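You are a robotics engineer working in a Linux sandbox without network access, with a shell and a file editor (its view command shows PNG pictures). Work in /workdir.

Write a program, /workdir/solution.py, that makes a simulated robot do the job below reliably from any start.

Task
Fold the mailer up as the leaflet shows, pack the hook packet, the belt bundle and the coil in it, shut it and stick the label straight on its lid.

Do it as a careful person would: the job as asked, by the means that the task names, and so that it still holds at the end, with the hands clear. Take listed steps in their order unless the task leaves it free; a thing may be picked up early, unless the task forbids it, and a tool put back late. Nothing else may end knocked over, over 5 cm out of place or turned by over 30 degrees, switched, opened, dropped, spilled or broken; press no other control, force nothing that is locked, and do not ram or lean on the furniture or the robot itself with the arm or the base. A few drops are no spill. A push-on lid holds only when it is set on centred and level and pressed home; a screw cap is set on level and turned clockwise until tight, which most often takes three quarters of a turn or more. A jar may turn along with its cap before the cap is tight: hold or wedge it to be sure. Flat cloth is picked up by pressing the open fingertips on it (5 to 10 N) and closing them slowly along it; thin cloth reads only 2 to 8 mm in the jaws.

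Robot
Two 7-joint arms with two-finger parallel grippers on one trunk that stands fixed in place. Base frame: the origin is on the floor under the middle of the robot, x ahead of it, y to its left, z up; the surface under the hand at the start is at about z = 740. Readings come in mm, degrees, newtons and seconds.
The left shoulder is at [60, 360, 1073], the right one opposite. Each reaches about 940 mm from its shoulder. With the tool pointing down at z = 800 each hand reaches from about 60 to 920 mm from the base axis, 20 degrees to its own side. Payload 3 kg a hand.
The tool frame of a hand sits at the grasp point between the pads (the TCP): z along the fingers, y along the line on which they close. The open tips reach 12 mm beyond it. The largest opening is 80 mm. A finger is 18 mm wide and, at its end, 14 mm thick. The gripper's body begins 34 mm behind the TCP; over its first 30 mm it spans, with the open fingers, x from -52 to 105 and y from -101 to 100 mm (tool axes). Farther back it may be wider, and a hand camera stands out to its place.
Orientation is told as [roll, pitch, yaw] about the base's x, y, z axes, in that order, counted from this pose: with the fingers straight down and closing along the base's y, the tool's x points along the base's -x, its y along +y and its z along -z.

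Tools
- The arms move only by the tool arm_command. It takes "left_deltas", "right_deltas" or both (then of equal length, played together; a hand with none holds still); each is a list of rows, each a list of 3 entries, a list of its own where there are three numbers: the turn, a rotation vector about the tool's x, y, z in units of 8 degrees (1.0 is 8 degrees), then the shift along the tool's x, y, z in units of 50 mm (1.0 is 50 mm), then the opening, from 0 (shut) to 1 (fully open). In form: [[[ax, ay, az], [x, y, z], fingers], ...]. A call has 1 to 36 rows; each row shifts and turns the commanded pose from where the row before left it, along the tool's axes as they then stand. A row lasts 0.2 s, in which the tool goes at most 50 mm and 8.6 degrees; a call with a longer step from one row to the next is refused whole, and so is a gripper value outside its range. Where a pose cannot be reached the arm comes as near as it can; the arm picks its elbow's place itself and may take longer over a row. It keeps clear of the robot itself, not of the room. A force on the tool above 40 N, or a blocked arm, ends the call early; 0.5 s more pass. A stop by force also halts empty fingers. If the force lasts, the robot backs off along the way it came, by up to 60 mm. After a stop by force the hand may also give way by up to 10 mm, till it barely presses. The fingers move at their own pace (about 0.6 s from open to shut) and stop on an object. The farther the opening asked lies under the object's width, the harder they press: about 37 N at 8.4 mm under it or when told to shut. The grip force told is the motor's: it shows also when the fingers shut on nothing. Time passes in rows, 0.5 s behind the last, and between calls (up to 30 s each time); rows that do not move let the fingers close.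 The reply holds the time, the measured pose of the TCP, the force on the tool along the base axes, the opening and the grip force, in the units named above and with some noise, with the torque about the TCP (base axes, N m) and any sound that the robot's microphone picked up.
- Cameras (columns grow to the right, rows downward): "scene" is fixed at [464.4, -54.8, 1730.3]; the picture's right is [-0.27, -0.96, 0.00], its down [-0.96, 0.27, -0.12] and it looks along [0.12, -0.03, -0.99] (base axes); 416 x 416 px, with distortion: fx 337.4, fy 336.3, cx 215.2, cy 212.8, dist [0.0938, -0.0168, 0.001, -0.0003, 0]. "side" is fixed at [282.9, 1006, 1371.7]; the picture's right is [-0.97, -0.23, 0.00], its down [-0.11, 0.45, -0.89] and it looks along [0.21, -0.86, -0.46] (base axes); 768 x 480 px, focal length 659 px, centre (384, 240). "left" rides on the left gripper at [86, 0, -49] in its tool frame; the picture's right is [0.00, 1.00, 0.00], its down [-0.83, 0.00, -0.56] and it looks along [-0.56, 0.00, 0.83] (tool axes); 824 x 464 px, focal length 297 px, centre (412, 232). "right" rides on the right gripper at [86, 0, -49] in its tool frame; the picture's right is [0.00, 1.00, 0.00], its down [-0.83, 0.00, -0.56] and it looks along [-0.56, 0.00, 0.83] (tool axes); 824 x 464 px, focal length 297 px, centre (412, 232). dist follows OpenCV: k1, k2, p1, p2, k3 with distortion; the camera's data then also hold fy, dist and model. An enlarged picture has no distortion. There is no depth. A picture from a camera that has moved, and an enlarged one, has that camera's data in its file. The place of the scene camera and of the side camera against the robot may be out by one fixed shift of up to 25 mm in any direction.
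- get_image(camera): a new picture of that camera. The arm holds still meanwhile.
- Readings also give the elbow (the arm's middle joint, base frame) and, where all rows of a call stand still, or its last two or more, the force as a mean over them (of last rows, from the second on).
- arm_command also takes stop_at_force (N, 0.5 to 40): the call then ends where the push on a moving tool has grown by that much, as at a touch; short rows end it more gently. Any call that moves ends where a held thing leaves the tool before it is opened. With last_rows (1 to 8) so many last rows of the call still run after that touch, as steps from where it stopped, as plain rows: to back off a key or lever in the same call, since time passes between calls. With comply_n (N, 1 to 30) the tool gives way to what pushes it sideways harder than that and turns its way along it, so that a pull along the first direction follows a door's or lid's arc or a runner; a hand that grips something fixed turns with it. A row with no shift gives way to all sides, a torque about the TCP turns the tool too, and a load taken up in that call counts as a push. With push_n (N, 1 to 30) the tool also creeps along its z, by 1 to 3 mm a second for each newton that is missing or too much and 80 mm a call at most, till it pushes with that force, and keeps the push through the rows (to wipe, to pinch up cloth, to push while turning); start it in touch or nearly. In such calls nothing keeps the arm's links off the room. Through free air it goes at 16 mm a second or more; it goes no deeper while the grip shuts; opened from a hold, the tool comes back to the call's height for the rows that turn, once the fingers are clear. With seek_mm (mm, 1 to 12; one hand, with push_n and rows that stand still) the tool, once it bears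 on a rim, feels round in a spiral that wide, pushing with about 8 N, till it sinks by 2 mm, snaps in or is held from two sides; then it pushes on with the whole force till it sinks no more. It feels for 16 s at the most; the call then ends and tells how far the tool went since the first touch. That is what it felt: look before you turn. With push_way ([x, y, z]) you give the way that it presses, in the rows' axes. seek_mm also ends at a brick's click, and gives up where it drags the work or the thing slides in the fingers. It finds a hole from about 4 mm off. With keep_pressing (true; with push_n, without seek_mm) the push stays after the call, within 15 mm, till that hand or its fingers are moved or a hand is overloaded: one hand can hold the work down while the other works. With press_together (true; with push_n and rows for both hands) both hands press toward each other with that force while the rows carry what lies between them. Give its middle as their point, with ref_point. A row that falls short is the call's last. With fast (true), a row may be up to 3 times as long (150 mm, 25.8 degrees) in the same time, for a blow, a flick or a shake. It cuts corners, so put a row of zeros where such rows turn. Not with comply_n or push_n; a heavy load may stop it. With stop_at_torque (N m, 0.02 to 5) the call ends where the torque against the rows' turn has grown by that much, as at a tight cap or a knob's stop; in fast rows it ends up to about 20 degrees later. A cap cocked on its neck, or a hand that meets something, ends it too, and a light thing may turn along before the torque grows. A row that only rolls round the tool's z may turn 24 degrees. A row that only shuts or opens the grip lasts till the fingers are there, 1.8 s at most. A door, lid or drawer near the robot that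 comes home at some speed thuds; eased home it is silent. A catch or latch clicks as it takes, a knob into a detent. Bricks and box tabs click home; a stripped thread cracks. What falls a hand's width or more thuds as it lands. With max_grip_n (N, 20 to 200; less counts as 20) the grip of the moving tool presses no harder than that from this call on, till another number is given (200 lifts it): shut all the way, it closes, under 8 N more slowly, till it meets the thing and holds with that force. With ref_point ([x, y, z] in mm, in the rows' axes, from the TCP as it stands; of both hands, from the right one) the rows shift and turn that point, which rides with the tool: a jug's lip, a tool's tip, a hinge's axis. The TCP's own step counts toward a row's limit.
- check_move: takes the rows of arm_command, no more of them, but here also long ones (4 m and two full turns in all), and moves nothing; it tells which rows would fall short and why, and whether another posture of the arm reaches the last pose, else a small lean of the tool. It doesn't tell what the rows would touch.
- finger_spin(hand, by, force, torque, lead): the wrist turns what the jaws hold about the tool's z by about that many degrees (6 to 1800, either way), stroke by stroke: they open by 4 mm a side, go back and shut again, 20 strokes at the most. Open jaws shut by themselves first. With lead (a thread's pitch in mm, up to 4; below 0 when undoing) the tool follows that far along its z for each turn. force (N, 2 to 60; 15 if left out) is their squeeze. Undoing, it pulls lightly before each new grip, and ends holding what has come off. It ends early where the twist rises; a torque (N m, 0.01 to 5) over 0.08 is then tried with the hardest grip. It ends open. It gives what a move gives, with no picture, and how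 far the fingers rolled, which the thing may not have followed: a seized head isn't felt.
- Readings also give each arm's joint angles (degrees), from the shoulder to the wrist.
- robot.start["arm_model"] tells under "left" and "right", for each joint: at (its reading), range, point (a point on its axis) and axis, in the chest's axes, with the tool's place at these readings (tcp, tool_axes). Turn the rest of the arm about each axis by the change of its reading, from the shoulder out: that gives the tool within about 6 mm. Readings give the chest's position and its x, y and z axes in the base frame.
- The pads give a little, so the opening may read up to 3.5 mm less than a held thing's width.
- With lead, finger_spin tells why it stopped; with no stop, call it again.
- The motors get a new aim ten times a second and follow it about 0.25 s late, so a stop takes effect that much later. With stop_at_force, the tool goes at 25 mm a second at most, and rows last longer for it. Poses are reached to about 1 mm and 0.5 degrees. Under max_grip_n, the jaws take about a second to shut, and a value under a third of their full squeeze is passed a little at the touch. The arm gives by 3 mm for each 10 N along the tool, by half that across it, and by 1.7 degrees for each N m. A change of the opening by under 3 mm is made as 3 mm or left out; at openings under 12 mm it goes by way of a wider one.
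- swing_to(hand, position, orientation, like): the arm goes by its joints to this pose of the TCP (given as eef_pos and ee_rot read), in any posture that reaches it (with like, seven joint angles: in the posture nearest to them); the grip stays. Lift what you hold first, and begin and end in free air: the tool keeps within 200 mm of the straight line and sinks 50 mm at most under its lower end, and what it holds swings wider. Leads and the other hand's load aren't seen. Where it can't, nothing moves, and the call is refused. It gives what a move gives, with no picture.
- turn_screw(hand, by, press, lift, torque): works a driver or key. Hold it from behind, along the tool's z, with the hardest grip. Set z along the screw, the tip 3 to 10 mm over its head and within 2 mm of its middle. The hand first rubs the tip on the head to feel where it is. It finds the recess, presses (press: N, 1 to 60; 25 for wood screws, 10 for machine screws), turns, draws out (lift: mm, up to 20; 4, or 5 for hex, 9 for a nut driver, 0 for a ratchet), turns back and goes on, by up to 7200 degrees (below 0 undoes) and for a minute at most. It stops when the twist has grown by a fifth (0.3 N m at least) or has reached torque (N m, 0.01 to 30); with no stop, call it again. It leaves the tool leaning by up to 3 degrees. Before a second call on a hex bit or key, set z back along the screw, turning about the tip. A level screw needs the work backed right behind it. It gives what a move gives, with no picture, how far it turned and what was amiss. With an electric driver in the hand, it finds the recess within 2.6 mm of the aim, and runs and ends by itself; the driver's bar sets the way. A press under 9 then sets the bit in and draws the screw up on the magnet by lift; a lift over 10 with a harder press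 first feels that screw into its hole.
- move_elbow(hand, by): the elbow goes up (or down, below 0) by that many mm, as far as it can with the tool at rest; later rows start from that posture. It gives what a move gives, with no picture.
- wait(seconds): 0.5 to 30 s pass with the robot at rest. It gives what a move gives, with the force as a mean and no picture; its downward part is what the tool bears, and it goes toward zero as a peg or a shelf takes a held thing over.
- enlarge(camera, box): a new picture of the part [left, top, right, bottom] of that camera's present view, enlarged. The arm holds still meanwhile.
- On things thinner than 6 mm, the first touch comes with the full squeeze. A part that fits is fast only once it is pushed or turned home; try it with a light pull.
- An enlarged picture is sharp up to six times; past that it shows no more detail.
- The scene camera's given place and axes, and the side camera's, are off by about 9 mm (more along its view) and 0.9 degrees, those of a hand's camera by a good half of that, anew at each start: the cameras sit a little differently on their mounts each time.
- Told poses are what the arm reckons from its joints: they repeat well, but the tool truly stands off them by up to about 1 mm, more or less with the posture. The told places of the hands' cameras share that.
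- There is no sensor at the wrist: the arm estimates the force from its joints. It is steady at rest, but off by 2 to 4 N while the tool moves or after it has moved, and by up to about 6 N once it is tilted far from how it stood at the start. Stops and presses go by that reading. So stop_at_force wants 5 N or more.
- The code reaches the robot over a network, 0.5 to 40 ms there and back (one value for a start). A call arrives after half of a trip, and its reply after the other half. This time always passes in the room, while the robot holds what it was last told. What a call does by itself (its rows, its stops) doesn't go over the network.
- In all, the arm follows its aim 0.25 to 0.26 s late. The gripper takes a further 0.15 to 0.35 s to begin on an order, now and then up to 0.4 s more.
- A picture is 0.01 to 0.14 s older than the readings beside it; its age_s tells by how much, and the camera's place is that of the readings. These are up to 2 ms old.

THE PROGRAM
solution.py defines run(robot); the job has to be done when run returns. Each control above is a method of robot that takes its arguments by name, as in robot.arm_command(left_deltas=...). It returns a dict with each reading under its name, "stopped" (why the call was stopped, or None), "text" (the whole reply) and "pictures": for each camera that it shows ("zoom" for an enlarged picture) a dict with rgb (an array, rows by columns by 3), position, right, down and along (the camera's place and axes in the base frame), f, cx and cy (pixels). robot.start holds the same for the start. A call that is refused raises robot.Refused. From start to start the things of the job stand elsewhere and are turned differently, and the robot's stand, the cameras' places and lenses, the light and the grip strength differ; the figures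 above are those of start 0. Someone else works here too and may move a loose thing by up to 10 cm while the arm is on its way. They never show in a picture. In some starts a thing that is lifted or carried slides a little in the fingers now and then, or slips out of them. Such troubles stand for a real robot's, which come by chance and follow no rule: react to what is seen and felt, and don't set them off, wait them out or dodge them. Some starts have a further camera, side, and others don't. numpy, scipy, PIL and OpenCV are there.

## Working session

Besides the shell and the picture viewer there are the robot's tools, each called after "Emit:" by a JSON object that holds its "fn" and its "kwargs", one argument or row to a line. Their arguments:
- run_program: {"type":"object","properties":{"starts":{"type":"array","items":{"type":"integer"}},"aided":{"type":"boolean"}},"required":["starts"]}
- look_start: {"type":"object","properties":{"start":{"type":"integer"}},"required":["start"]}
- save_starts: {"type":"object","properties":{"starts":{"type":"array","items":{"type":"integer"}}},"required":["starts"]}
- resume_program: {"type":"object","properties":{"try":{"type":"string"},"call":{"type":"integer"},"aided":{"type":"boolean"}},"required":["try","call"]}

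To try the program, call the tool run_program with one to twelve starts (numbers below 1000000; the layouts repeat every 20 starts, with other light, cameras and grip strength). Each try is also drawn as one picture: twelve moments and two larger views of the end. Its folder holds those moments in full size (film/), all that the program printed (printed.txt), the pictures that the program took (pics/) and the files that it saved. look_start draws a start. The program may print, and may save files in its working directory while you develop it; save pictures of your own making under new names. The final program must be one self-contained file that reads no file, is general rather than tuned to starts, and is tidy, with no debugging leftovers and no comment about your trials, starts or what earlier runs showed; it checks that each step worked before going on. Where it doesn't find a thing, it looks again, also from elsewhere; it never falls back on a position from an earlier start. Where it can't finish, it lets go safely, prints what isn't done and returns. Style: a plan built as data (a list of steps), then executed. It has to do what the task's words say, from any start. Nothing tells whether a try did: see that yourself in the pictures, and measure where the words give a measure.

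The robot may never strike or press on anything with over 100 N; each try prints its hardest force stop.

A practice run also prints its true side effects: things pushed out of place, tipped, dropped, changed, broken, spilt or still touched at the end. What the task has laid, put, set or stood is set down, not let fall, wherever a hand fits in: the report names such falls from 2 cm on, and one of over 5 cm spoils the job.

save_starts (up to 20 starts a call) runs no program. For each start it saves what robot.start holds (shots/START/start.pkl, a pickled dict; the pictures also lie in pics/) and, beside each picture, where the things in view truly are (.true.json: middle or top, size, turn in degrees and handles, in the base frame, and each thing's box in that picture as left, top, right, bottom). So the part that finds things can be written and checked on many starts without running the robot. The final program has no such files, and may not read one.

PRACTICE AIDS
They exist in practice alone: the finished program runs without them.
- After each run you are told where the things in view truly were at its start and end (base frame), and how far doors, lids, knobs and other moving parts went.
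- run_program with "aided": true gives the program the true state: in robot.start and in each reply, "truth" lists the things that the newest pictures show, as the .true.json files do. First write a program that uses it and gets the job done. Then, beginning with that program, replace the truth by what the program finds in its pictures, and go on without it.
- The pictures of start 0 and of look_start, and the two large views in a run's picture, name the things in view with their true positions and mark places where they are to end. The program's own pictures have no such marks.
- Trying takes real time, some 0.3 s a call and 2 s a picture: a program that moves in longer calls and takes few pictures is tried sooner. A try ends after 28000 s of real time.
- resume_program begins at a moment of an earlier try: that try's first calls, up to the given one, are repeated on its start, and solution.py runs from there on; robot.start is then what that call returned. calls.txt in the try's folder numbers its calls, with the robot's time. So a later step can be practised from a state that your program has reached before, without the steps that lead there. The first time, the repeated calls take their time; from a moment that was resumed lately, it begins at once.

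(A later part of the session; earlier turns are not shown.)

```bash
cd /workdir; cat src/c_vision.py; cat dev/harness.py; cat dev/dev.sh; cat dev/L
```

```text
# ---------------------------------------------------------------- pictures

CELL = 2.5           # of the maps of the bench, in mm
GRID = np.stack(np.meshgrid(np.arange(150, 1050, CELL), np.arange(-750, 750, CELL), indexing="ij"), axis=-1)
SMALL = 3            # outlines are compared in pictures shrunk by this much


def box_points(*spans):
    return np.stack(np.meshgrid(*[np.linspace(low, high, 4) for low, high in spans]), axis=-1).reshape(-1, 3)


def hand_parts(gap):
    """The fingers, body and camera of a hand as clouds of points in its tool frame."""
    finger = [box_points((-10, 10), (gap / 2 - 1, gap / 2 + 15), (-7, 13)),
              box_points((-11, 11), (gap / 2 + 2, gap / 2 + 27), (-36, -5))]
    return finger + [part * [1, -1, 1] for part in finger] + [
        box_points((-32, 32), (-103, 103), (-102, -34)),
        box_points((-55, 55), (-55, 55), (-300, -45)),
        box_points((60, 106), (-16, 16), (-130, -35))]


class View:
    """A picture from a hand's camera, balanced so that the bench is white."""

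    def __init__(self, picture, side, cast, mount, robot_parts):
        self.side, self.focal, self.centre = side, picture["f"], np.array([picture["cx"], picture["cy"]]) - 0.5
        axes = np.column_stack([picture[name] for name in ("right", "down", "along")])
        self.told = Frame(np.array(picture["position"], float), Rotation.from_matrix(axes).as_matrix())
        self.remount(mount)
        rgb = np.asarray(picture["rgb"], np.float32) / cast
        if "dist" in picture:
            lens = np.array([[self.focal, 0, self.centre[0]], [0, picture["fy"], self.centre[1]], [0, 0, 1]])
            rgb = cv2.undistort(rgb, lens, np.array(picture["dist"]), None, np.where(np.diag([0, 1, 0]), self.focal, lens))
        smooth = cv2.GaussianBlur(rgb, (0, 0), 1.0)
        self.chroma = smooth / (smooth.sum(axis=-1, keepdims=True) + 1e-3) - 1 / 3
        white = np.percentile(smooth.mean(axis=-1)[norm(self.chroma) < 0.04], 80)
        self.rgb = (rgb / white).astype(np.float32)
        self.level = (smooth.mean(axis=-1) / white).astype(np.float32)
        self.clear = 1 - self.covered(robot_parts, 1)

    def remount(self, mount):
        """Corrects the camera's place by a shift and a rotation vector in its own axes."""
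        self.frame = Frame(self.told.point(mount[:3]), self.told.axes @ turn(mount[3:]))

    def project(self, points):
        local = self.frame.local(points)
        return self.centre + self.focal * local[..., :2] / np.maximum(local[..., 2:], 1.0)

    def hull(self, points):
        """The outline in the picture of what lies ahead of the camera of a convex cloud."""
        points = points[self.frame.local(points)[:, 2] > 15]
        return cv2.convexHull(self.project(points).astype(np.float32))[:, 0] if len(points) > 2 else np.empty((0, 2))

    def covered(self, clouds, shrink):
        mask = np.zeros(np.array(self.level.shape) // shrink, np.uint8)
        for hull in filter(len, map(self.hull, clouds)):
            cv2.fillConvexPoly(mask, np.round(((hull + 0.5) / shrink - 0.5) * 16).astype(np.int32), 1, shift=4)
        return mask

    def shows(self, colour):
        """Which pixels have this colour."""
        hue = np.array(colour) - 1 / 3
        share = self.chroma @ hue / (hue @ hue)
        astray = norm(self.chroma - share[..., None] * hue) / norm(hue)
        return (share > 0.55) & (share < 2.0) & (astray < 0.4 * share) & (self.level > 0.12)

    def shows_bench(self):
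        return (norm(self.chroma) < 0.04) & (self.level > 0.55)

    def tint(self, colour):
        """How much of this colour each pixel holds; what is grey holds none."""
        hue = np.array(colour) - 1 / 3
        return (self.rgb @ (hue / (hue @ hue) / 2)).astype(np.float32)

    def sample(self, image, pixels):
        """The picture's values at these pixels; not a number outside it and where the robot is in the way."""
        image = np.where(self.clear, image, np.nan).astype(np.float32)
        return cv2.remap(image, pixels.astype(np.float32), None, cv2.INTER_LINEAR, borderValue=np.nan)

    def from_above(self, image, z):
        """The picture as a map of the level z."""
        return self.sample(image, self.project(np.insert(GRID, 2, z, axis=-1)))


def merged(maps):
    """The mean of several maps where any of them has a value."""
    count = np.isfinite(maps).sum(axis=0)
    return np.where(count > 0, np.nansum(maps, axis=0) / np.maximum(count, 1), np.nan).astype(np.float32)


def best_match(evidence, weights, yaws):
    """Slides and turns a pattern of (outline, weight) over a map; gives x, y, yaw and the mean agreement."""
    half = int(max(norm(np.array(outline)).max() for outline, _ in weights) / CELL) + 1
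    best = (-np.inf,)
    for yaw in yaws:
        pattern = np.zeros((2 * half + 1, 2 * half + 1), np.float32)
        for outline, weight in weights:
            cells = np.array(outline) @ about_z(yaw)[:2, :2].T / CELL + half
            cv2.fillPoly(pattern, [np.round(cells[:, ::-1]).astype(np.int32)], weight)
        score = cv2.filter2D(np.nan_to_num(evidence), -1, pattern, borderType=cv2.BORDER_CONSTANT) / abs(pattern).sum()
        cell = np.unravel_index(score.argmax(), score.shape)
        best = max(best, (score[cell], *GRID[cell], yaw))
    return (*best[1:], best[0])


# ---------------------------------------------------------------- fitting outlines

def silhouette(view, body, slabs):
    """The rim points that lie on the body's outline in a view: their numbers, pixels and outward normals."""
    pixels = view.project(body.rim_points(slabs))
    ahead = view.project(body.rim_points(slabs, 1.0)) - pixels
    across = ahead[:, ::-1] * [1, -1] / np.maximum(norm(ahead), 1e-6)[:, None]
    normals = np.stack([across, -across])
    probes = pixels + np.multiply.outer([0.1, 2.0, 4.0], normals)
    free = np.ones(probes.shape[:-1], bool)
    for index, (corners, slab) in enumerate(zip(body.corners, slabs)):
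        if body.dark_edges:
            face = body.thickness * (slab.local(view.frame.origin)[2] > 0)
            corners = corners[corners[:, 2] == face]
            free &= (body.owner != index) | (body.rim[:, 2] == face)
        hull = view.hull(slab.point(corners))
        if len(hull) > 2:
            outward = (np.roll(hull, -1, axis=0) - hull)[:, ::-1] * [1, -1]
            free &= (probes @ outward.T > (hull * outward).sum(axis=1)).any(axis=-1)
    way, numbers = np.nonzero(free.all(axis=0))
    return numbers, pixels[numbers], normals[way, numbers]


def find_edges(view, signal, pixels, normals, reach):
    """How far along each normal the signal falls off; gives that, which points could be seen, and which had an edge."""
    steps = np.arange(-reach - 2, reach + 2.1, 0.5)
    profile = view.sample(signal, pixels[:, None] + steps[:, None] * normals[:, None])
    seen = np.isfinite(profile).all(axis=1)
    profile = np.nan_to_num(profile)
    inside, outside, steps = profile[:, :-6], profile[:, 6:], steps[3:-3]
    fall, rows = inside - outside, np.arange(len(pixels))
    at = 1 + np.argmax((fall * (outside < 0.6 * inside) / (1 + 0.5 * (steps / reach) ** 2))[:, 1:-1], axis=1)
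    before, peak, after = (fall[rows, at + k] for k in (-1, 0, 1))
    offset = steps[at] + 0.5 * np.clip((after - before) / np.maximum(4 * peak - 2 * before - 2 * after, 1e-6), -1, 1)
    return offset, seen, seen & (peak > 0.17) & (outside[rows, at] < 0.6 * inside[rows, at])


def fit_edges(views, signals, body, place, start, spread, reaches=(8, 4, 2.5)):
    """Adjusts values until the body's outline lies on the edges in the views.

    place(values) gives the body's slabs, and spread how far each value is likely to be from its start.
    Gives the values and the share of the visible outline that lies on an edge."""
    values = start = np.array(start, float)
    for reach in reaches:
        slabs, targets, visible = place(values), [], 0
        for view, signal in zip(views, signals):
            numbers, pixels, normals = silhouette(view, body, slabs)
            if len(numbers):
                offset, seen, found = find_edges(view, signal, pixels, normals, reach)
                visible += seen.sum()
                targets.append((view, numbers[found], normals[found], ((pixels * normals).sum(axis=1) + offset)[found]))

        def misses(trial):
            points = body.rim_points(place(trial))
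            return np.concatenate([(view.project(points[numbers]) * normals).sum(axis=1) - line
                                   for view, numbers, normals, line in targets] + [(trial - start) / spread])

        values = least_squares(misses, values, loss="soft_l1", f_scale=reach / 8, x_scale=spread, max_nfev=15).x
    return values, (abs(misses(values)[:-len(values)]) < 1.5).sum() / max(visible, 30)


def fit_areas(views, colour, body, place, start, spread):
    """Searches value by value for the outline that covers most of the colour and least else."""
    evidence = [cv2.resize(np.float32((2 * view.shows(colour) - 1) * view.clear), None, fx=1 / SMALL, fy=1 / SMALL,
                           interpolation=cv2.INTER_AREA) for view in views]

    def score(trial):
        clouds = [slab.point(corners) for corners, slab in zip(body.corners, place(trial))]
        masks = [view.covered(clouds, SMALL) for view in views]
        return (sum((mask * shown[:len(mask), :mask.shape[1]]).sum() for mask, shown in zip(masks, evidence))
                - 8 * (((trial - start) / spread) ** 2).sum())

    values = start = np.array(start, float)
    for scale in (1.0, 0.5, 0.25, 0.12):
        for step in np.diag(np.array(spread) * scale):
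            values = max((values + k * step for k in (0, -1, 1, -2, 2)), key=score)
    return values


# ---------------------------------------------------------------- finding things

class Eyes:
    """Takes pictures with the hands' cameras and finds things in them."""

    def __init__(self, arms):
        self.arms = arms
        self.mount = {side: np.zeros(6) for side in HANDS}
        self.cast = {}

    def view(self, side, box=None):
        picture = self.arms.picture(HANDS[side], box)
        if side not in self.cast:
            rgb = np.asarray(picture["rgb"], np.float32).reshape(-1, 3)
            pale = (rgb.sum(axis=1) > np.median(rgb.sum(axis=1))) & (rgb.min(axis=1) > 0.72 * rgb.max(axis=1))
            self.cast[side] = np.median(rgb[pale], axis=0)
        parts = [Frame(*self.arms.pose(hand)).point(part) for hand in HANDS
                 for part in hand_parts(self.arms.width(hand))[:4 if hand == side else None]]
        return View(picture, side, self.cast[side], self.mount[side], parts)

    def blank(self, views):
        """The flat blank, wherever it lies."""
        card = merged([view.from_above(view.shows(CARD_COLOUR), BENCH + CARD) for view in views])
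        outlines = [(outline, 1.0) for *_, outline in PANELS.values()]
        x, y, yaw, agreement = best_match(2 * card - 1, outlines, range(-180, 180, 4))
        return Mailer(level(x, y, yaw)) if agreement > 0.6 else None

    def calibrate(self, views, blank):
        """Learns how the cameras sit on their mounts from the flat blank, seen from several sides."""
        def place(values):
            self.mount = {LEFT: values[3:9], RIGHT: values[9:]}
            for view in views:
                view.remount(self.mount[view.side])
            return Mailer(level(*values[:3])).slabs()

        start = [*blank.frame.origin[:2], blank.frame.yaw, *self.mount[LEFT], *self.mount[RIGHT]]
        values, share = fit_edges(views, [view.tint(CARD_COLOUR) for view in views], BLANK, place, start,
                                  [20, 20, 5] + [3, 3, 3, 0.4, 0.4, 0.4] * 2, (16, 10, 6, 4, 2.5, 2.5))
        place(values)
        return Mailer(level(*values[:3])) if share > 0.7 else None

    def mailer(self, views, guess, doubts, shift=6.0):
        """The mailer near a guess, with the creases in doubts free by about so many degrees; and how well it fits."""
        def state(values):
            return Mailer(level(*values[:3]), {**guess.folds, **dict(zip(doubts, values[3:]))})

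        def place(values):
            return state(values).slabs()

        start = [*guess.frame.origin[:2], guess.frame.yaw, *[guess.angle(crease) for crease in doubts]]
        spread = [shift, shift, shift / 3, *doubts.values()]
        values = fit_areas(views, CARD_COLOUR, BLANK, place, start, spread)
        values, share = fit_edges(views, [view.tint(CARD_COLOUR) for view in views], BLANK, place, values, spread)
        return state(values), share

    def item(self, views, item, floor=0.0):
        """The frame under the middle of an item, its first axis along the item's length; None if it is not seen."""
        z, found = BENCH + floor + ITEM_HEIGHT / 2, []
        for view in views:
            colour = view.from_above(view.shows(item.colour), z)
            ground = view.from_above(view.shows_bench() | view.shows(CARD_COLOUR), z)
            joined = cv2.morphologyEx(np.uint8(colour > 0.5), cv2.MORPH_CLOSE, np.ones((11, 11), np.uint8))
            for blob in cv2.findContours(joined, cv2.RETR_EXTERNAL, cv2.CHAIN_APPROX_NONE)[0]:
                (column, row), sides, angle = cv2.minAreaRect(blob)
                middle = GRID[0, 0] + CELL * np.array([row, column])
                ring = abs(norm(GRID - middle) - 0.5 * item.length - 25) < CELL
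                misfit = norm(CELL * np.sort(sides) - [item.width, item.length])
                if misfit < 24 and np.nansum(ground[ring]) > 0.5 * max(np.isfinite(ground[ring]).sum(), 0.3 * ring.sum()):
                    found.append((misfit, *middle, (90 if sides[0] > sides[1] else 0) - angle))
        if not found:
            return None
        values, share = fit_edges(views, [view.tint(item.colour) for view in views], item.body,
                                  lambda trial: [level(*trial, floor)], min(found)[1:], [8, 8, 15], (6, 4, 2.5))
        return level(*values, floor) if share > 0.3 else None

    def label(self, views, front):
        """The frame of the label on its feeder, the second axis pointing away from its free end."""
        light = merged([view.from_above(view.level, BENCH + LABEL_HEIGHT) for view in views])
        evidence = np.where(GRID[..., 0] > front, np.clip((light - 0.6) / 0.25, -1, 1), 0).astype(np.float32)
        pattern = [(both_halves([(52, -12), (52, 85)]), -0.6), (rectangle(30, 45), 1.0)]
        *start, agreement = best_match(evidence, pattern, range(-180, 180, 5))
        values, share = fit_edges(views, [view.level - 0.3 for view in views], LABEL,
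                                  lambda trial: [level(*trial, LABEL_HEIGHT)], start, [8, 8, 6], (6, 4, 2.5))
        return level(*values, LABEL_HEIGHT) if agreement > 0.55 and share > 0.35 else None

    def bare(self, views):
        """The map of where nothing lies on the bench."""
        return np.any([view.from_above(view.shows_bench(), BENCH) > 0.5 for view in views], axis=0)

    def front_edge(self, views):
        """The x of the bench's edge toward the robot."""
        bench = merged([view.from_above(view.shows_bench() | view.shows(CARD_COLOUR), BENCH) for view in views])
        profile = np.nan_to_num(merged(bench.T[abs(GRID[0, :, 1]) < 250]))
        gain = np.cumsum(profile - 0.5)
        return GRID[np.argmin(gain[:len(gain) // 2]), 0, 0] + CELL / 2

    def back_limit(self, views, blank):
        """The x at which the leaflet's foot begins, told by the brown of its drawings."""
        brown = np.uint8(np.any([view.from_above(view.shows(CARD_COLOUR), BENCH) > 0.5 for view in views], axis=0))
        for corners, slab in zip(BLANK.corners, blank.slabs()):
            cells = (slab.point(corners)[:, :2] - GRID[0, 0]) / CELL
            hull = cv2.convexHull(np.round(cells[:, ::-1]).astype(np.int32))
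            cv2.polylines(cv2.fillConvexPoly(brown, hull, 0), [hull], True, 0, 7)
        drawn = cv2.morphologyEx(brown, cv2.MORPH_OPEN, np.ones((5, 5), np.uint8)) > 0
        return np.min(GRID[drawn & (GRID[..., 0] > 600), 0], initial=GRID[-1, 0, 0]) - 30


# ================================================================ dev harness
import pickle, os, sys, time, inspect, traceback
NAMES={'front':'mailer front wall','back':'mailer back wall','lid':'mailer lid','flap':'mailer tuck flap'}
for _s,_n in HANDS.items():
    for _k,_v in (('wing','lid wing'),('front ear','front ear'),('back ear','back ear'),('outer','outer wall'),('top','wall top'),('inner','inner wall')): NAMES[_k,_s]='mailer %s %s'%(_n,_v)
def short(k): return k[:2] if isinstance(k,str) else 'LR'[k[1]>0]+''.join(w[0] for w in k[0].split())
LOG=None
def log(*a): print(*a,file=LOG,flush=True)
def tfolds(R,age=1e9): return {k:R.truth[n]['now'] for k,n in NAMES.items() if n in R.truth and R.last['time']-R.truth[n]['at']<=age}
def ftext(f): return ' '.join('%s=%.0f'%(short(k),v) for k,v in f.items() if abs(v)>1.5)
def where():
    fs=[f for f in inspect.stack(0)[2:] if f.function not in('call','send','work','travel','note','picture','view','run','carry_out','<listcomp>','<dictcomp>','keep','_run_code','_run_module_code','run_path','<module>','_run_module_as_main','dev_run','<lambda>')]
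    return '/'.join('%s:%d'%(f.function,f.lineno) if i==0 else f.function for i,f in enumerate(fs[:2]))
class Rec:
    def __init__(self,robot,first=0):
        self.r=robot; self.start=robot.start; self.Refused=robot.Refused; self.n=first; self.tag='start'; self.truth={}; self.last=dict(robot.start); self.keep(robot.start); self.job=None; self.FAKE=hasattr(robot,'FAKE') and robot.FAKE is True
    def keep(self,reply):
        self.last.update(reply)
        for t in reply.get('truth') or []: self.truth[t['name']]=dict(t,at=self.last['time'])
    def __getattr__(self,name):
        f=getattr(self.r,name)
        def call(**k):
            self.n+=1; reply=f(**k); self.keep(reply); w=where()
            if self.FAKE: self.r.mark(w,self.tag); return reply
            if name in('get_image','enlarge'):
                os.makedirs('v',exist_ok=True); j=self.job
                pickle.dump(dict(pic=list(reply['pictures'].values())[0],camera=k['camera'],tag=self.tag,where=w,truth=dict(self.truth),last={k:v for k,v in self.last.items() if k not in('pictures','arm_model','truth')},
                    state=None if j is None else dict(mount=j.eyes.mount,cast=j.eyes.cast,doubts=dict(j.doubts),folds=j.mailer and dict(j.mailer.folds),frame=j.mailer and [*j.mailer.frame.origin,j.mailer.frame.yaw])),open('v/%04d.pkl'%self.n,'wb'))
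            elif name!='check_move':
                o='%3d %5.1f %s'%(self.n,self.last['time'],w)
                for s,h in HANDS.items():
                    if h+'_deltas' in k or k.get('hand')==h or abs(np.array(reply[h+'_contact_force'])).max()>6:
                        o+=' %s%s w%.1f'%('LR'[s>0],str(np.round(reply[h+'_contact_force']).astype(int).tolist()).replace(' ',''),reply[h+'_width'])
                        if self.job and name=="arm_command" and (mm:=norm(np.array(reply[h+"_eef_pos"])-self.job.arms.aim[s][0]))>3.5: o+=" m%.0f"%mm
                m=self.truth.get('mailer')
                if m and m['at']==self.last['time']: o+=' >%d,%d,%d y%.0f t%d'%(*m['centre'],m['yaw'],m['tilt'])
                ch={k_:v for k_,v in tfolds(self,0).items() if abs(v-self.seen.get(k_,0))>1.9}; self.seen.update(ch)
                log(o,' '.join('%s=%.0f'%(short(k_),v) for k_,v in ch.items()),*[l[:150] for l in reply['text'].split('\n') if not l.startswith(('left_','right_','left j','right j','chest','time','stops'))])
            return reply
        return call
    seen={}
def joints(a): log('   J',[a.read(s,'joint angles').round().astype(int).tolist() for s in HANDS])
def dev_run(robot,first=0,last=99,state=None,truth_folds=True,truth_pose=False,after=None):
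    global LOG
    LOG=open('log.txt','w'); t0=time.time(); saved=state and pickle.load(open('/workdir/runs/'+state,'rb'))
    R=Rec(robot,saved['n'] if saved else 0); job=R.job=Job(R)
    if saved:
        thaw=lambda v: Frame(v[1],v[2]) if isinstance(v,tuple) and v[:1]==('F',) else v
        for k,v in saved['job'].items(): setattr(job,k,thaw(v))
        job.mailer=Mailer(thaw(saved['frame']),saved['folds']); job.items={i:thaw(saved['items'][i.name]) for i in ITEMS}; job.packed={i for i in ITEMS if i.name in saved['packed']}
        job.eyes.mount,job.eyes.cast=saved['eyes'][:2]; R.truth={**saved['truth'],**R.truth}; first=saved['next']
    find=Job.find_mailer
    def find_mailer(job,views):
        guess=dict(job.mailer.folds); doubts=dict(job.doubts); t=time.time()
        fit=job.eyes.mailer
        shares=[]
        def spy(*a,**k): r=fit(*a,**k); shares.append(round(float(r[1]),2)); return r
        job.eyes.mailer=spy; ok=find(job,views); del job.eyes.mailer
        m=R.truth.get('mailer'); F=job.mailer.frame; tf=tfolds(R)
        log('LOOK',ok,shares,'%.1fs'%(time.time()-t),'at',np.round([*F.origin[:2],F.yaw],1).tolist(),*(['off',np.round([*(F.origin[:2]-m['centre'][:2]),wrap(F.yaw-m['yaw'])],1).tolist(),'tilt',m['tilt'],'|',' '.join('%s %.0f/%s'%(short(k),job.mailer.angle(k),'%.0f'%tf[k] if k in tf and R.truth[NAMES[k]]['at']>R.last['time']-6 else '?') for k in doubts),'| true',ftext(tf)] if m else [ftext(job.mailer.folds)]))
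        joints(job.arms)
        if m and truth_folds:
            job.mailer.folds={**job.mailer.folds,**tfolds(R,6)}; job.doubts={}
            if truth_pose or not ok or norm(F.origin[:2]-m['centre'][:2])>5: job.mailer.frame=level(*m['centre'][:2],m['yaw']); log('  pose from truth')
            return True
        return ok
    if R.FAKE: robot.patch(globals(),job)
    else: Job.find_mailer=find_mailer
    import builtins
    globals()['print']=lambda *a,**k: builtins.print(*a,**k) if 'file' in k else (builtins.print(*a,**k),log('!!',*a))
    try:
        for index,step in enumerate(PLAN):
            if not first<=index<=last: continue
            R.tag=step.name; log('== %d %s'%(index,step.name)); carry_out(job,step)
            if index==0:
                log('edge',job.edge,'back',job.back,'spot',job.spot,'mount',{s:np.round(m,1).tolist() for s,m in job.eyes.mount.items()})
                for n,F in [(i.name,f) for i,f in job.items.items()]+[('label',job.label)]:
                    if n in R.truth: log('  ',n,np.round([*(F.origin[:2]-R.truth[n]['centre'][:2]),wrap(F.yaw-R.truth[n]['yaw'],180)],1).tolist())
            for i in ITEMS+[None]:
                n=i.name if i else 'label'
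                if n in R.truth and (step.name.startswith(('pack the '+n,'move the')) and i or 'label' in step.name and not i): log('  ',n,R.truth[n]['centre'],R.truth[n]['yaw'],R.truth[n]['tilt'],'believed',(job.items[i].origin.round() if i else ''))
            freeze=lambda v: ('F',v.origin,v.axes) if isinstance(v,Frame) else v
            pickle.dump(dict(n=R.n,next=index+1,job={k:freeze(v) for k,v in vars(job).items() if k not in('arms','eyes','mailer','items','packed')},frame=freeze(job.mailer.frame),folds=job.mailer.folds,items={i.name:freeze(f) for i,f in job.items.items()},packed=[i.name for i in job.packed],eyes=(job.eyes.mount,job.eyes.cast),truth=R.truth),open('s%d.pkl'%index,'wb'))
            log('-- saved s%d at call %d, real %.0f s'%(index,R.n,time.time()-t0))
        if after: after(job,R)
        print('ok to step',min(last,len(PLAN)-1))
    except (Failed,robot.Refused) as f:
        print('GAVE UP at',R.tag,':',f); job.let_go()
    except Exception:
        log(traceback.format_exc()); raise
#!/bin/bash
# usage: dev/dev.sh 'args for dev_run' [extra file]
cd /workdir; { cat src/*.py dev/harness.py $2; echo "def run(robot): dev_run(robot,$1)"; } > solution.py; python3 -m py_compile solution.py
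#!/bin/bash
# dev/L run fromstep [nlines] [width]
sed -n "/^== $2 /,\$p" /workdir/runs/$1/log.txt | sed 's/the force on the tool passed its limit at 40 N.*/40N/;s/out of reach, approached as far as the arm can//;s/ (1 is at the shoulder)//;s/; the commanded pose is now the measured one//' | grep -v "^--" | head -${3:-400} | cut -c1-${4:-190}
```

```bash
cd /workdir; dev/L 075_start0 4 200 230
```

```text
== 4 fold the back wall up
 65 159.3 take:290/lift_wing R[-1,2,0] w49.5 >498,12,742 y-90 t0 
 66 162.3 take:291/lift_wing R[-1,2,1] w2.8 >499,12,742 y-90 t0 
 67 164.4 lift_wing:1186/fold_back R[-1,2,0] w2.8 >481,27,777 y-90 t12 fr=71 Ro=2 Rt=4 Ri=4
 68 168.8 take:290/lift_wing L[0,-1,2] w80.0 >482,27,777 y-90 t12 
 69 169.7 take:290/lift_wing L[0,0,2] w80.0 >482,27,777 y-90 t12 
 70 170.6 take:290/lift_wing L[1,-1,2] w80.0 >482,27,777 y-90 t12 
 71 174.2 take:291/lift_wing L[0,-1,2] w2.5 >482,28,777 y-90 t12 li=3 Lw=19
 72 176.3 lift_wing:1188/fold_back L[2,-1,1] w2.5 R[-2,1,1] w2.8 >479,32,760 y-90 t18 li=-0 Lw=25 Rt=1
 73 178.0 leave:300/lift_wing R[-3,3,2] w39.8 >478,32,760 y-89 t16 li=2 Lw=22
 74 179.4 leave:301/lift_wing R[0,2,-1] w39.8 >478,32,760 y-89 t16 
 75 182.3 lift_wing:1190/fold_back R[-1,2,-1] w65.8 >478,32,760 y-89 t16 Ri=1
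 76 184.4 lift_wing:1191/fold_back L[-1,-2,1] w2.5 R[1,2,4] w66.0 >478,31,752 y-89 t4 ba=13 li=13 Ro=-0
 77 186.4 fold_back:1202 R[0,0,14] w66.0 m6 >477,31,755 y-89 t3 ba=15 Ro=-2 Ri=3
 78 188.1 press:276/fold_back R[-4,-2,27] w66.0 m6 >477,31,755 y-89 t3 
 79 192.1 fold_back:1211 L[4,0,3] w2.5 R[-4,0,29] w66.0 >474,32,742 y-88 t0 li=-0 Lw=-1 Ro=0 Ri=1
 80 193.2 fold_back:1211 L[6,2,17] w2.8 m5 R[-4,0,28] w66.0 >474,32,742 y-88 t0 li=-14
 81 194.3 fold_back:1211 L[1,2,14] w2.5 R[-3,0,28] w66.0 >474,32,742 y-88 t0 
 82 195.5 fold_back:1211 L[0,0,11] w2.5 R[-4,0,28] w66.0 >474,32,742 y-88 t0 
 83 196.6 fold_back:1211 L[1,-1,12] w2.5 R[-4,-1,29] w66.0 >474,32,742 y-88 t0 
 84 197.7 fold_back:1211 L[2,2,18] w2.5 m4 R[-4,-1,29] w66.0 >474,32,743 y-88 t1 Lbe=-7 Rbe=-7 Ro=-3
 85 198.9 fold_back:1211 L[3,2,25] w2.5 m5 R[-4,0,28] w66.0 >474,32,744 y-88 t1 Lbe=-16 Rbe=-16
 86 208.4 wait:315/fold_back L[2,2,14] w2.5 R[-4,0,29] w66.0 >474,32,743 y-88 t1 Lbe=-28 Rbe=-28
 87 210.7 fold_back:1221 L[0,3,3] w2.5 R[-4,-1,29] w66.0 >475,32,742 y-88 t0 li=-26 Lbe=-13 Rbe=-13 Ro=0
 88 212.5 leave:300/fold_back L[1,0,3] w29.7 R[-4,-1,29] w66.0 >475,32,742 y-88 t0 Lw=4
 89 214.6 leave:301/fold_back L[0,0,2] w29.7 R[-4,-1,30] w66.0 >476,32,742 y-88 t0 
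 90 216.3 fold_back:1223 R[1,2,-2] w65.8 m11 >475,32,741 y-88 t0 
 91 217.2 fold_back:1223 R[0,2,-2] w65.8 m11 >475,32,741 y-88 t0 
 92 218.2 fold_back:1223 R[0,0,-1] w65.8 >475,32,741 y-88 t0 
 93 220.7 views:837/look L[0,0,0] w79.6 R[-2,3,-1] w79.8 >475,32,741 y-88 t0 
 94 221.6 views:837/look L[0,0,0] w79.6 >475,32,741 y-88 t0 
 95 222.6 views:837/look L[0,0,0] w79.6 >475,32,741 y-88 t0 
LOOK True [0.92] 1.7s at [474.0, 31.1, -88.1] off [-1.0, -0.9, -0.1] tilt 0 | ba 83/? li -27/-26 Lbe -16/-13 Rbe -16/-13 | true fr=72 ba=15 li=-26 Lw=4 Lbe=-13 Rbe=-13
   J [[-18, -14, 26, 137, 24, 56, -96], [-12, -11, 27, 134, 23, 54, -89]]
== 5 fold the left ears in
 98 227.8 take:290/hold_front R[-3,0,1] w49.7 >475,32,741 y-88 t0 ba=83
 99 230.7 take:291/hold_front R[-2,2,0] w2.8 >474,33,742 y-88 t0 ba=80
100 232.6 hold_front:1232/fold_ears R[-2,2,0] w2.8 >480,32,742 y-90 t0 fr=90 ba=78
101 234.0 bear_down:285/hold_front R[-4,0,16] w2.8 m5 >480,32,741 y-90 t0 
102 239.1 push_ear:1281/fold_ears L[0,0,0] w0.0 R[-4,1,15] w2.8 m5 >480,32,742 y-90 t0 
103 242.8 push_ear:1282/fold_ears L[0,1,1] w0.0 R[-4,0,17] w2.8 m5 >480,31,741 y-90 t0 Lfe=159
104 249.4 wait:315/push_ear R[-4,0,16] w2.8 >480,32,741 y-89 t0 
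105 252.1 push_ear:1284/fold_ears L[0,0,0] w0.0 R[-1,0,12] w2.8 m5 >481,31,741 y-90 t0 Lfe=92
106 257.2 hook_back_ear:1258/fold_ears L[0,1,2] w69.7 R[-2,1,14] w2.8 m5 >481,32,741 y-90 t0 
107 260.6 hook_back_ear:1259/fold_ears L[1,1,1] w29.9 R[-4,0,13] w2.8 m5 >480,31,742 y-90 t0 Lbe=75
108 263.1 hook_back_ear:1261/fold_ears L[0,1,2] w29.9 R[-4,0,14] w2.8 m5 >480,31,741 y-90 t0 ba=83 Lbe=38
109 267.9 push_ear:1281/fold_ears L[0,1,-1] w0.0 R[-3,1,12] w2.8 m4 >480,32,742 y-90 t0 
110 271.9 push_ear:1282/fold_ears L[-1,1,1] w0.0 R[-3,1,11] w2.8 m4 >481,31,741 y-90 t0 ba=77 li=-30 Lbe=150
111 278.4 wait:315/push_ear R[-2,1,10] w2.8 >481,31,741 y-90 t0 ba=75 Lbe=147
112 281.1 push_ear:1284/fold_ears L[-2,1,-2] w0.0 R[0,1,10] w2.8 m4 >481,32,741 y-90 t0 Lbe=86
113 283.3 leave:300/fold_ears R[-1,2,1] w29.9 m4 >481,31,742 y-89 t0 fr=77
114 284.6 leave:301/fold_ears R[1,1,0] w29.9 >482,31,741 y-89 t0 fr=73
115 288.2 views:837/look L[0,0,0] w79.8 R[0,2,-1] w79.8 >482,31,741 y-89 t0 
116 289.4 straighten:310/views L[0,1,1] w79.8 >482,31,741 y-89 t0 
LOOK True [0.9] 2.2s at [481.3, 30.5, -89.0] off [-0.7, -0.5, 0.0] tilt 0 | fr 71/73 ba 75/? li -31/-30 Lfe 91/92 Lbe 84/86 | true fr=73 ba=75 li=-30 Lw=3 Lfe=92 Lbe=86 Rbe=-13
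   J [[38, -14, -29, 137, 9, 53, -85], [4, -10, 12, 135, 20, 53, -86]]
== 6 fold the right ears in
119 295.5 take:290/hold_front L[0,0,-1] w49.9 >482,31,741 y-89 t0 
120 298.6 take:291/hold_front L[0,0,-1] w2.8 >482,31,742 y-89 t0 
121 300.6 hold_front:1232/fold_ears L[0,0,1] w2.8 >481,30,742 y-90 t0 fr=89
122 301.9 bear_down:285/hold_front L[-3,1,13] w2.8 m5 >481,30,742 y-90 t0 
123 309.6 nudge_back:1249/fold_ears L[-2,0,13] w2.8 m5 R[-1,2,0] w69.7 >481,30,742 y-90 t0 
124 310.4 nudge_back:1249/fold_ears L[-1,0,12] w2.8 m5 R[-3,3,-1] w69.7 >481,30,741 y-90 t0 
125 312.3 nudge_back:1250/fold_ears L[-1,-1,11] w2.8 m5 R[-1,1,1] w69.9 >481,30,742 y-90 t0 Rw=8
126 315.3 nudge_back:1251/fold_ears L[-1,0,12] w2.8 m5 R[-2,3,0] w69.7 >481,30,742 y-90 t0 ba=83 li=-26 Rw=1
127 320.0 push_ear:1281/fold_ears L[-2,0,13] w2.8 m5 R[0,1,1] w0.0 >481,30,742 y-90 t0 
128 320.9 push_ear:1281/fold_ears L[-1,0,12] w2.8 m5 R[0,1,1] w0.0 >481,30,742 y-90 t0 
129 321.9 push_ear:1281/fold_ears L[-1,0,12] w2.8 m5 R[0,0,0] w0.0 >481,30,742 y-90 t0 
130 325.6 push_ear:1282/fold_ears L[-1,1,12] w2.8 m5 R[0,2,-1] w0.0 >482,31,742 y-89 t0 Rfe=162
131 332.1 wait:315/push_ear L[-1,1,12] w2.8 >482,31,741 y-90 t0 
132 334.9 push_ear:1284/fold_ears L[0,1,11] w2.8 m5 R[0,1,-1] w0.0 >482,31,741 y-90 t0 Rfe=95
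133 340.0 hook_back_ear:1258/fold_ears L[-2,1,13] w2.8 m4 R[-2,1,-1] w69.9 >482,31,742 y-90 t0 
134 343.4 hook_back_ear:1259/fold_ears L[-1,1,12] w2.8 m4 R[-2,0,0] w30.4 >481,30,742 y-90 t0 Rbe=74
135 345.9 hook_back_ear:1261/fold_ears L[0,1,11] w2.8 m4 R[-1,3,0] w30.4 >481,31,741 y-90 t0 Rbe=37
136 350.7 push_ear:1281/fold_ears L[-1,0,11] w2.8 m4 R[-2,2,1] w0.0 >481,31,741 y-90 t0 
137 351.6 push_ear:1281/fold_ears L[-1,1,12] w2.8 m4 R[-2,2,1] w0.0 >482,31,742 y-90 t0 
138 352.5 push_ear:1281/fold_ears L[0,1,11] w2.8 m4 R[-1,2,0] w0.0 >482,31,742 y-90 t0 
139 357.1 push_ear:1282/fold_ears L[-1,1,12] w2.8 m4 R[-2,0,0] w0.0 >482,31,741 y-89 t0 ba=80 Rbe=146
140 363.7 wait:315/push_ear L[-1,1,12] w2.8 >482,31,741 y-89 t0 ba=76 Rbe=143
141 366.4 push_ear:1284/fold_ears L[-1,2,12] w2.8 m4 R[-2,2,-1] w0.0 >482,31,742 y-90 t0 Rbe=83
142 368.7 leave:300/fold_ears L[0,1,0] w29.9 m4 >483,31,742 y-90 t0 fr=77
143 370.0 leave:301/fold_ears L[1,0,-1] w29.9 >483,32,741 y-90 t0 fr=73
144 373.5 views:837/look L[-1,0,0] w80.0 R[0,2,-1] w80.0 >483,32,741 y-90 t0 
145 375.1 straighten:310/views L[1,1,0] w80.0 >483,32,741 y-90 t0 
LOOK True [0.91] 2.3s at [483.0, 31.2, -90.0] off [-0.0, -0.8, 0.0] tilt 0 | fr 71/73 ba 77/? li -28/-27 Rfe 93/95 Rbe 81/83 | true fr=73 ba=76 li=-27 Lw=3 Lfe=92 Lbe=86 Rfe=95 Rbe=83
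   J [[38, -14, -29, 137, 9, 53, -85], [21, -10, -5, 136, 16, 52, -83]]
== 7 roll and lock the right wall
148 381.1 take:290/hold_front L[0,0,0] w49.9 >483,32,741 y-90 t0 
149 382.1 take:290/hold_front L[0,0,0] w49.9 >483,32,741 y-90 t0 
150 383.0 take:290/hold_front L[-1,0,0] w49.9 >483,32,741 y-90 t0 
151 386.1 take:291/hold_front L[-1,0,0] w2.8 >484,32,742 y-90 t0 
152 388.1 hold_front:1232/fold_side L[1,1,1] w2.8 >481,30,742 y-90 t0 fr=90
153 389.4 bear_down:285/hold_front L[0,1,18] w2.8 m6 >481,30,742 y-90 t0 
154 397.1 nudge_back:1249/fold_side L[-1,2,19] w2.8 m5 R[-2,2,-1] w69.9 >481,30,742 y-90 t0 
155 397.9 nudge_back:1249/fold_side L[-1,1,19] w2.8 m5 R[-1,0,0] w69.9 >481,30,742 y-90 t0 
156 400.0 nudge_back:1250/fold_side L[0,2,16] w2.8 m5 R[-2,1,-1] w70.2 >481,30,742 y-90 t1 Rw=8
157 402.9 nudge_back:1251/fold_side L[1,2,14] w2.8 m5 R[0,2,-1] w69.9 >481,30,742 y-90 t0 ba=83 Rw=1
158 406.4 fold_side:1310 L[0,2,17] w2.8 m5 R[1,1,-1] w69.9 >481,30,742 y-90 t0 
159 408.2 fold_side:1311 L[0,0,0] w2.8 >481,33,770 y-90 t12 fr=85 ba=81 Lo=9
160 409.5 fold_side:1312 R[-2,2,0] w69.9 >481,33,769 y-90 t12 
161 410.6 fold_side:1313 R[0,-1,-1] w69.7 >481,35,768 y-90 t12 
162 412.8 fold_side:1314 L[-1,4,0] w2.8 R[0,-1,1] w69.7 >481,31,742 y-90 t0 fr=90 Lo=1 Ro=21 Rt=15 Ri=14
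163 414.1 bear_down:285/fold_side L[-2,4,15] w2.8 m5 >481,31,742 y-90 t0 
164 419.9 fold_side:1317 L[-2,4,15] w2.8 m5 R[2,0,2] w69.9 >481,31,741 y-90 t0 Rbe=91 Ro=90 Rt=59 Ri=61
165 421.5 fold_side:1320 L[-2,3,14] w2.8 m5 R[0,2,0] w55.2 >481,31,741 y-90 t0 Rbe=89 Ro=88 Rt=72
166 423.0 fold_side:1320 L[-1,3,14] w2.8 m5 R[0,2,2] w42.1 >481,31,741 y-90 t0 Ri=74
167 424.6 fold_side:1320 L[-1,2,15] w2.8 m5 R[0,4,2] w24.4 >481,30,741 y-90 t0 Rfe=91 Ri=94
168 426.4 fold_side:1321 L[-1,1,0] w19.8 >482,27,741 y-91 t0 fr=80 Rfe=89 Rt=68
169 429.1 fold_side:1323 R[0,3,0] w9.2 >481,30,743 y-90 t1 Ro=90 Rt=66 Ri=114
170 431.1 fold_side:1323 R[-5,-1,18] w9.2 m8 >482,31,741 y-90 t0 
171 433.0 fold_side:1323 R[-9,-5,34] w9.2 m14 >482,31,741 y-90 t0 
172 435.9 fold_side:1323 R[0,1,3] w20.2 m15 >482,31,741 y-90 t0 Ri=108
173 437.5 fold_side:1324 L[1,0,0] w19.8 R[0,2,-2] w20.5 >464,16,805 y-89 t27 Lfe=87 Rt=59 Ri=104
174 441.0 views:837/look L[0,0,0] w80.0 R[0,2,0] w79.8 >428,44,787 y-98 t59 fr=74 Lfe=74 Rfe=87 Ro=52 Rt=38 Ri=66
175 442.0 views:837/look L[0,0,0] w80.0 >428,44,787 y-98 t59 
176 442.9 views:837/look L[0,0,0] w80.0 >428,44,787 y-98 t59 
177 444.4 straighten:310/views L[0,0,0] w80.0 >428,44,787 y-98 t59 
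LOOK False [0.09, 0.09] 5.9s at [480.0, 30.0, -90.0] off [52.0, -14.0, 8.0] tilt 59 | fr 73/74 ba 84/? li -27/? Ro 90/52 Rt 90/38 Ri 90/66 | true fr=74 ba=81 li=-26 Lw=3 Lfe=74 Lbe=85 Rfe=87 Rbe=89 Ro=52 Rt=38 Ri=66
   J [[38, -14, -28, 137, 9, 53, -85], [14, -10, 2, 135, 18, 52, -85]]
  pose from truth
180 454.3 take:290/hold_front L[-1,2,6] w49.9 >430,42,787 y-98 t58 fr=92 ba=78 Rbe=83
181 455.2 take:290/hold_front L[0,2,5] w49.9 >430,42,787 y-98 t58 
182 456.1 take:290/hold_front L[-1,1,9] w49.9 >430,42,787 y-98 t58 
183 459.1 take:291/hold_front L[0,1,9] w0.0 >430,42,787 y-98 t58 
!! Trouble at 'roll and lock the right wall': there is no card in the fingers
184 461.2 let_go:877 L[1,0,0] w20.0 >430,41,787 y-98 t58 
185 464.0 let_go:879 L[1,1,2] w20.0 m5 >432,44,787 y-99 t58 fr=74
186 465.8 views:837/look L[0,1,1] w80.0 m9 R[0,2,-1] w79.8 >432,44,787 y-99 t58 
187 466.7 views:837/look L[0,1,1] w80.0 m9 >432,44,787 y-99 t58 
188 467.6 views:837/look L[0,1,1] w80.0 >432,44,787 y-99 t58 
LOOK False [0.14, 0.07] 1.7s at [428.0, 44.0, -98.0] off [-4.0, 0.0, 1.0] tilt 58 |  | true fr=74 ba=77 li=-26 Lw=3 Lfe=74 Lbe=85 Rfe=88 Rbe=83 Ro=51 Rt=38 Ri=66
   J [[19, -22, -10, 146, 13, 54, -88], [15, -19, 4, 144, 19, 51, -82]]
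  pose from truth
191 472.8 take:290/hold_front L[-1,1,6] w49.9 >434,43,787 y-99 t58 fr=92
192 473.7 take:290/hold_front L[0,1,5] w49.9 >433,43,787 y-99 t58 
193 474.6 take:290/hold_front L[-2,1,10] w49.9 >433,43,787 y-99 t58 
194 475.6 take:290/hold_front L[-3,4,14] w49.9 >434,43,787 y-99 t58 
195 478.5 take:291/hold_front L[-2,2,13] w0.0 >434,43,787 y-99 t58 
!! Trouble at 'roll and lock the right wall': there is no card in the fingers
196 481.0 let_go:877 L[0,1,3] w20.0 >434,43,787 y-99 t58 
197 483.4 let_go:879 L[0,1,-1] w20.0 m7 >434,43,787 y-99 t58 fr=74
198 485.1 views:837/look L[0,0,0] w80.0 m11 R[-2,3,-1] w79.8 >434,43,787 y-99 t58 
199 486.1 views:837/look L[0,0,0] w80.0 m11 >434,43,787 y-99 t58 
200 487.0 views:837/look L[0,0,0] w80.0 >434,43,787 y-99 t58 
LOOK False [0.15, 0.06] 1.9s at [432.0, 44.0, -99.0] off [-2.0, 1.0, 0.0] tilt 58 |  | true fr=74 ba=78 li=-26 Lw=3 Lfe=74 Lbe=85 Rfe=88 Rbe=83 Ro=51 Rt=38 Ri=66
   J [[10, -21, -1, 145, 17, 55, -91], [15, -18, 4, 143, 19, 52, -83]]
  pose from truth
!! GAVE UP at roll and lock the right wall : the check does not hold
```

```bash
cd /workdir; cat dev/ik.py; cat dev/fake.py; cat dev/fakeall.sh; cat dev/coll.py; cat dev/sub.py; cat dev/off.sh
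```

```text
import pickle,json
def load(n):
    d=pickle.load(open('/workdir/shots/%d/start.pkl'%n,'rb')); T={}
    import glob
    for f in glob.glob('/workdir/shots/%d/pics/*.true.json'%n):
        j=json.load(open(f)); j=j if isinstance(j,list) else j.get('things',j)
        for t in j: T[t['name']]=t
    return d,T
def fk(m,q,chest,full=False):
    Rr=np.eye(3); t=np.zeros(3); P=[];A=[]
    for p,ax,d in zip(np.array(m['point']),np.array(m['axis']),np.array(q)-m['at']):
        P.append(Rr@p+t+chest); A.append(Rr@ax)
        r=turn(ax/norm(ax)*d); t=t+Rr@(p-r@p); Rr=Rr@r
    out=(Rr@m['tcp']+t+chest, Rr@np.array(m['tool_axes']).T)
    return out+(np.array(P),np.array(A)) if full else out
def ik(m,chest,w,q0,margin=4,it=60):
    lo,hi=np.array(m['range']).T; q=np.array(q0,float)
    for _ in range(it):
        p,ax,P,A=fk(m,q,chest,True); e=np.r_[w.point-p,np.radians(turn_of(w.axes@ax.T))*300]
        if norm(e)<.3: return q
        J=np.c_[np.cross(A,p-P),A*300].T; free=np.ones(7)
        for _ in range(2):
            Jf=J*free; d=np.degrees(Jf.T@np.linalg.solve(Jf@Jf.T+100*np.eye(6),e))
            free=free*~(((q<=lo+margin)&(d<0))|((q>=hi-margin)&(d>0)))
        q=np.clip(q+d*min(1,20/abs(d).max()) if abs(d).max()>0 else q,lo+margin,hi-margin)
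    return None
"""kinematic stand-in: python3 dev/fake.py [start] runs solution.py without the simulator"""
import pickle,sys,runpy,os,glob,json,numpy as np
from scipy.spatial.transform import Rotation as Ro
D=np.diag([-1.,1,-1])
class Fake:
    FAKE=True
    class Refused(Exception): pass
    def __init__(s,n):
        s.n=n; s.start=pickle.load(open('/workdir/shots/%d/start.pkl'%n,'rb')); s.s={k:v for k,v in s.start.items() if k not in('pictures','arm_model')}; s.rows=[]; s.new=[]; s.T={}
        for f in glob.glob('/workdir/shots/%d/pics/*.true.json'%n):
            j=json.load(open(f)); s.T.update({t['name']:t for t in (j if isinstance(j,list) else j.get('things',j))})
    def mark(s,where,tag):
        j=s.job; m=j.mailer
        s.rows+=[(tag,where,*r,m and (m.frame.origin.copy(),m.frame.yaw,dict(m.folds))) for r in s.new]; s.new=[]
    def patch(s,G,job):
        s.job=job; E=job.eyes; lv=lambda n,h=0: G['level'](*s.T[n]['centre'][:2],s.T[n]['yaw'],h)
        edge=EDGE[s.n]; E.view=lambda *a: None; E.blank=lambda v: G['Mailer'](lv('mailer')); E.calibrate=lambda v,b: b
        E.mailer=lambda v,g,d,*a: (g,1.0); E.front_edge=lambda v: edge; E.back_limit=lambda v,b: BACK[s.n]; E.label=lambda v,f: lv('label',75)
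        g=G['GRID']; E.bare=lambda v: (g[...,0]>edge)&(g[...,1]<LEFTEDGE[s.n])
        E.item=lambda v,i,floor=0: (G['level'](*job.mailer.frame.point((i.place,0,0))[:2],0) if floor else job.items.get(i) or lv(i.name))
        G['check_item']=lambda *a: None; job.arms.check_grip=lambda s: None; job.arms.bear_down=lambda side,give=0: G['Way'](*job.arms.aim[side])
    def reply(s,dt): s.s['time']+=dt; return dict(s.s,text='heard: click, click',stopped=None)
    def pose(s,h): return np.array(s.s[h+'_eef_pos'],float),Ro.from_euler('xyz',s.s[h+'_ee_rot'],degrees=True).as_matrix()@D
    def arm_command(s,**k):
        for h in('left','right'):
            rows=k.get(h+'_deltas')
            if not rows: continue
            assert len(rows)<=36; p,A=s.pose(h); n=len(rows)
            for r,t,g in rows:
                assert np.linalg.norm(t)<=1.0001 and np.linalg.norm(r)<=8.6/8,(r,t)
                p=p+A@np.array(t)*50; A=A@Ro.from_rotvec(np.array(r)*8,degrees=True).as_matrix(); s.new.append((h,p,A,g*80))
            s.s[h+'_eef_pos']=p; s.s[h+'_ee_rot']=Ro.from_matrix(A@D).as_euler('xyz',degrees=True); s.s[h+'_width']=g*80
        r=s.reply(n*.2+.5)
        if getattr(s,'low',0):
            s.low=0
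            for h in('left','right'): r[h+'_eef_pos']=np.r_[r[h+'_eef_pos'][:2],752.4]
        return r
    def swing_to(s,hand,position,orientation,like=None): s.s[hand+'_eef_pos']=position; s.s[hand+'_ee_rot']=orientation; return s.reply(2.6)
    def wait(s,seconds): return s.reply(seconds)
    def check_move(s,**k): return dict(text='ok')
    def get_image(s,camera): return dict(text='',stopped=None,pictures={camera:s.start['pictures'][camera]})
    def enlarge(s,camera,box): return dict(text='',stopped=None,pictures={'zoom':s.start['pictures'][camera]})
EDGE=[321,285,219,280,325,340,250,350,221,290,225,255,330,221,320,335,320,205,375,265]
BACK=[850,780,722,850,845,870,750,850,785,800,770,860,810,770,850,730,860,790,880,850]
LEFTEDGE=[750,750,560,620,700,700,600,690,560,750,600,750,750,660,580,750,620,750,620,600]
if __name__=='__main__':
    os.makedirs('/tmp/fake',exist_ok=True); os.chdir('/tmp/fake')
    for n in map(int,sys.argv[1:] or [0]):
        f=Fake(n); runpy.run_path('/workdir/solution.py')['run'](f); pickle.dump(f.rows,open('rows%d.pkl'%n,'wb')); print(n,'robot time %.0f'%f.s['time'],'spot',f.job.spot)
cd /workdir; dev/dev.sh ''; (python3 dev/fake.py 0 1 2 3 4 5 6 7 8 9 >/tmp/a.txt 2>&1 & python3 dev/fake.py 10 11 12 13 14 15 16 17 18 19 > /tmp/b.txt 2>&1; wait); cat /tmp/a.txt /tmp/b.txt | grep -v "^ok" | sed 's/np.[a-z0-9]*//g;s/robot time//' | tr '\n' ';'; echo; python3 dev/reach.py
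# offline clearance check: exec after a_motion+b_model
def _box(x0,x1,y0,y1,z0,z1,d=3.):
    g=np.stack(np.meshgrid(*[np.linspace(a,b,max(2,int(abs(b-a)/d)+1)) for a,b in((x0,x1),(y0,y1),(z0,z1))],indexing='ij'),-1)
    m=np.zeros(g.shape[:3],bool); m[[0,-1]]=m[:,[0,-1]]=m[:,:,[0,-1]]=True
    return g[m]
_fin=np.vstack([_box(-9,9,0,14,-6,12,1.5)]+[_box(-9.5,9.5,0,np.interp(-z,[6,24],[14,26]),z,z,1.5) for z in np.arange(-34,-6,1.5)])
_th=np.radians(np.arange(0,360,5))
_fix={'body':_box(-31,31,-101,101,-100,-34),'block':_box(-50,-24,-18,18,-100,-45),'cam':_box(70,105,-14,14,-75,-36),
 'wrist':np.vstack([np.c_[48*np.cos(_th),48*np.sin(_th),0*_th+z] for z in np.arange(-260,-100,4)])}
def hand(w,gap):
    P=dict(_fix); P['f+']=_fin+[0,gap/2,0]; P['f-']=(_fin+[0,gap/2,0])*[1,-1,1]
    return {k:p@w.axes.T+w.point for k,p in P.items()}
def pdist(panel,folds,P):
    Rm,sh=folded(panel,folds); q=(P-sh)@Rm; o=np.array(PANELS[panel][3],float); e=np.roll(o,-1,0)-o
    keep=np.all((q[:,:2]>o.min(0)-25)&(q[:,:2]<o.max(0)+25),1)&(abs(q[:,2])<25); q=q[keep]
    if not len(q): return 25
    d=q[:,None,:2]-o; t=np.clip((d*e).sum(-1)/(e*e).sum(-1),0,1); dd=norm(d-t[...,None]*e).min(1)
    cr=((o[:,1]>q[:,None,1])!=(np.roll(o,-1,0)[:,1]>q[:,None,1]))&(d[...,0]<d[...,1]*e[:,0]/np.where(e[:,1]==0,1e-9,e[:,1]))
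    ins=cr.sum(1)%2==1; h=np.maximum(abs(q[:,2]-1.5)-1.5,0)
    return np.where(ins,np.where(h==0,-np.minimum(dd,30),h),np.hypot(dd,h)).min()
def clear(w,gap,folds,F=None,lim=8,other=None):
    out=[]; H=hand(w,gap)
    for k,P in H.items():
        if P[:,2].min()-(F.origin[2] if F and F.origin[2]>100 else 0)<lim: out.append('%s/table %.0f'%(k,P[:,2].min()))
        Q=F.local(P) if F else P
        for p in PANELS:
            d=pdist(p,folds,Q)
            if d<lim: out.append('%s/%s %.0f'%(k,p if isinstance(p,str) else p[0].replace(' ','')+'LR'[p[1]>0],d))
    if other:
        from scipy.spatial import cKDTree
        out.append('hands %.0f'%cKDTree(np.vstack(list(hand(*other).values()))).query(np.vstack(list(H.values()))[::3])[0].min())
    return ', '.join(out)
O=Frame(np.zeros(3),np.eye(3)); L,R=-1,1
def sub(p,*pairs):
    p='/workdir/'+p; s=open(p).read()
    for a,b in pairs:
        assert a in s,(p,a); s=s.replace(a,b)
    open(p,'w').write(s)
#!/bin/bash
cd /workdir; cat src/a_motion.py src/b_model.py dev/coll.py "$@" - > /tmp/off.py; python3 /tmp/off.py
```

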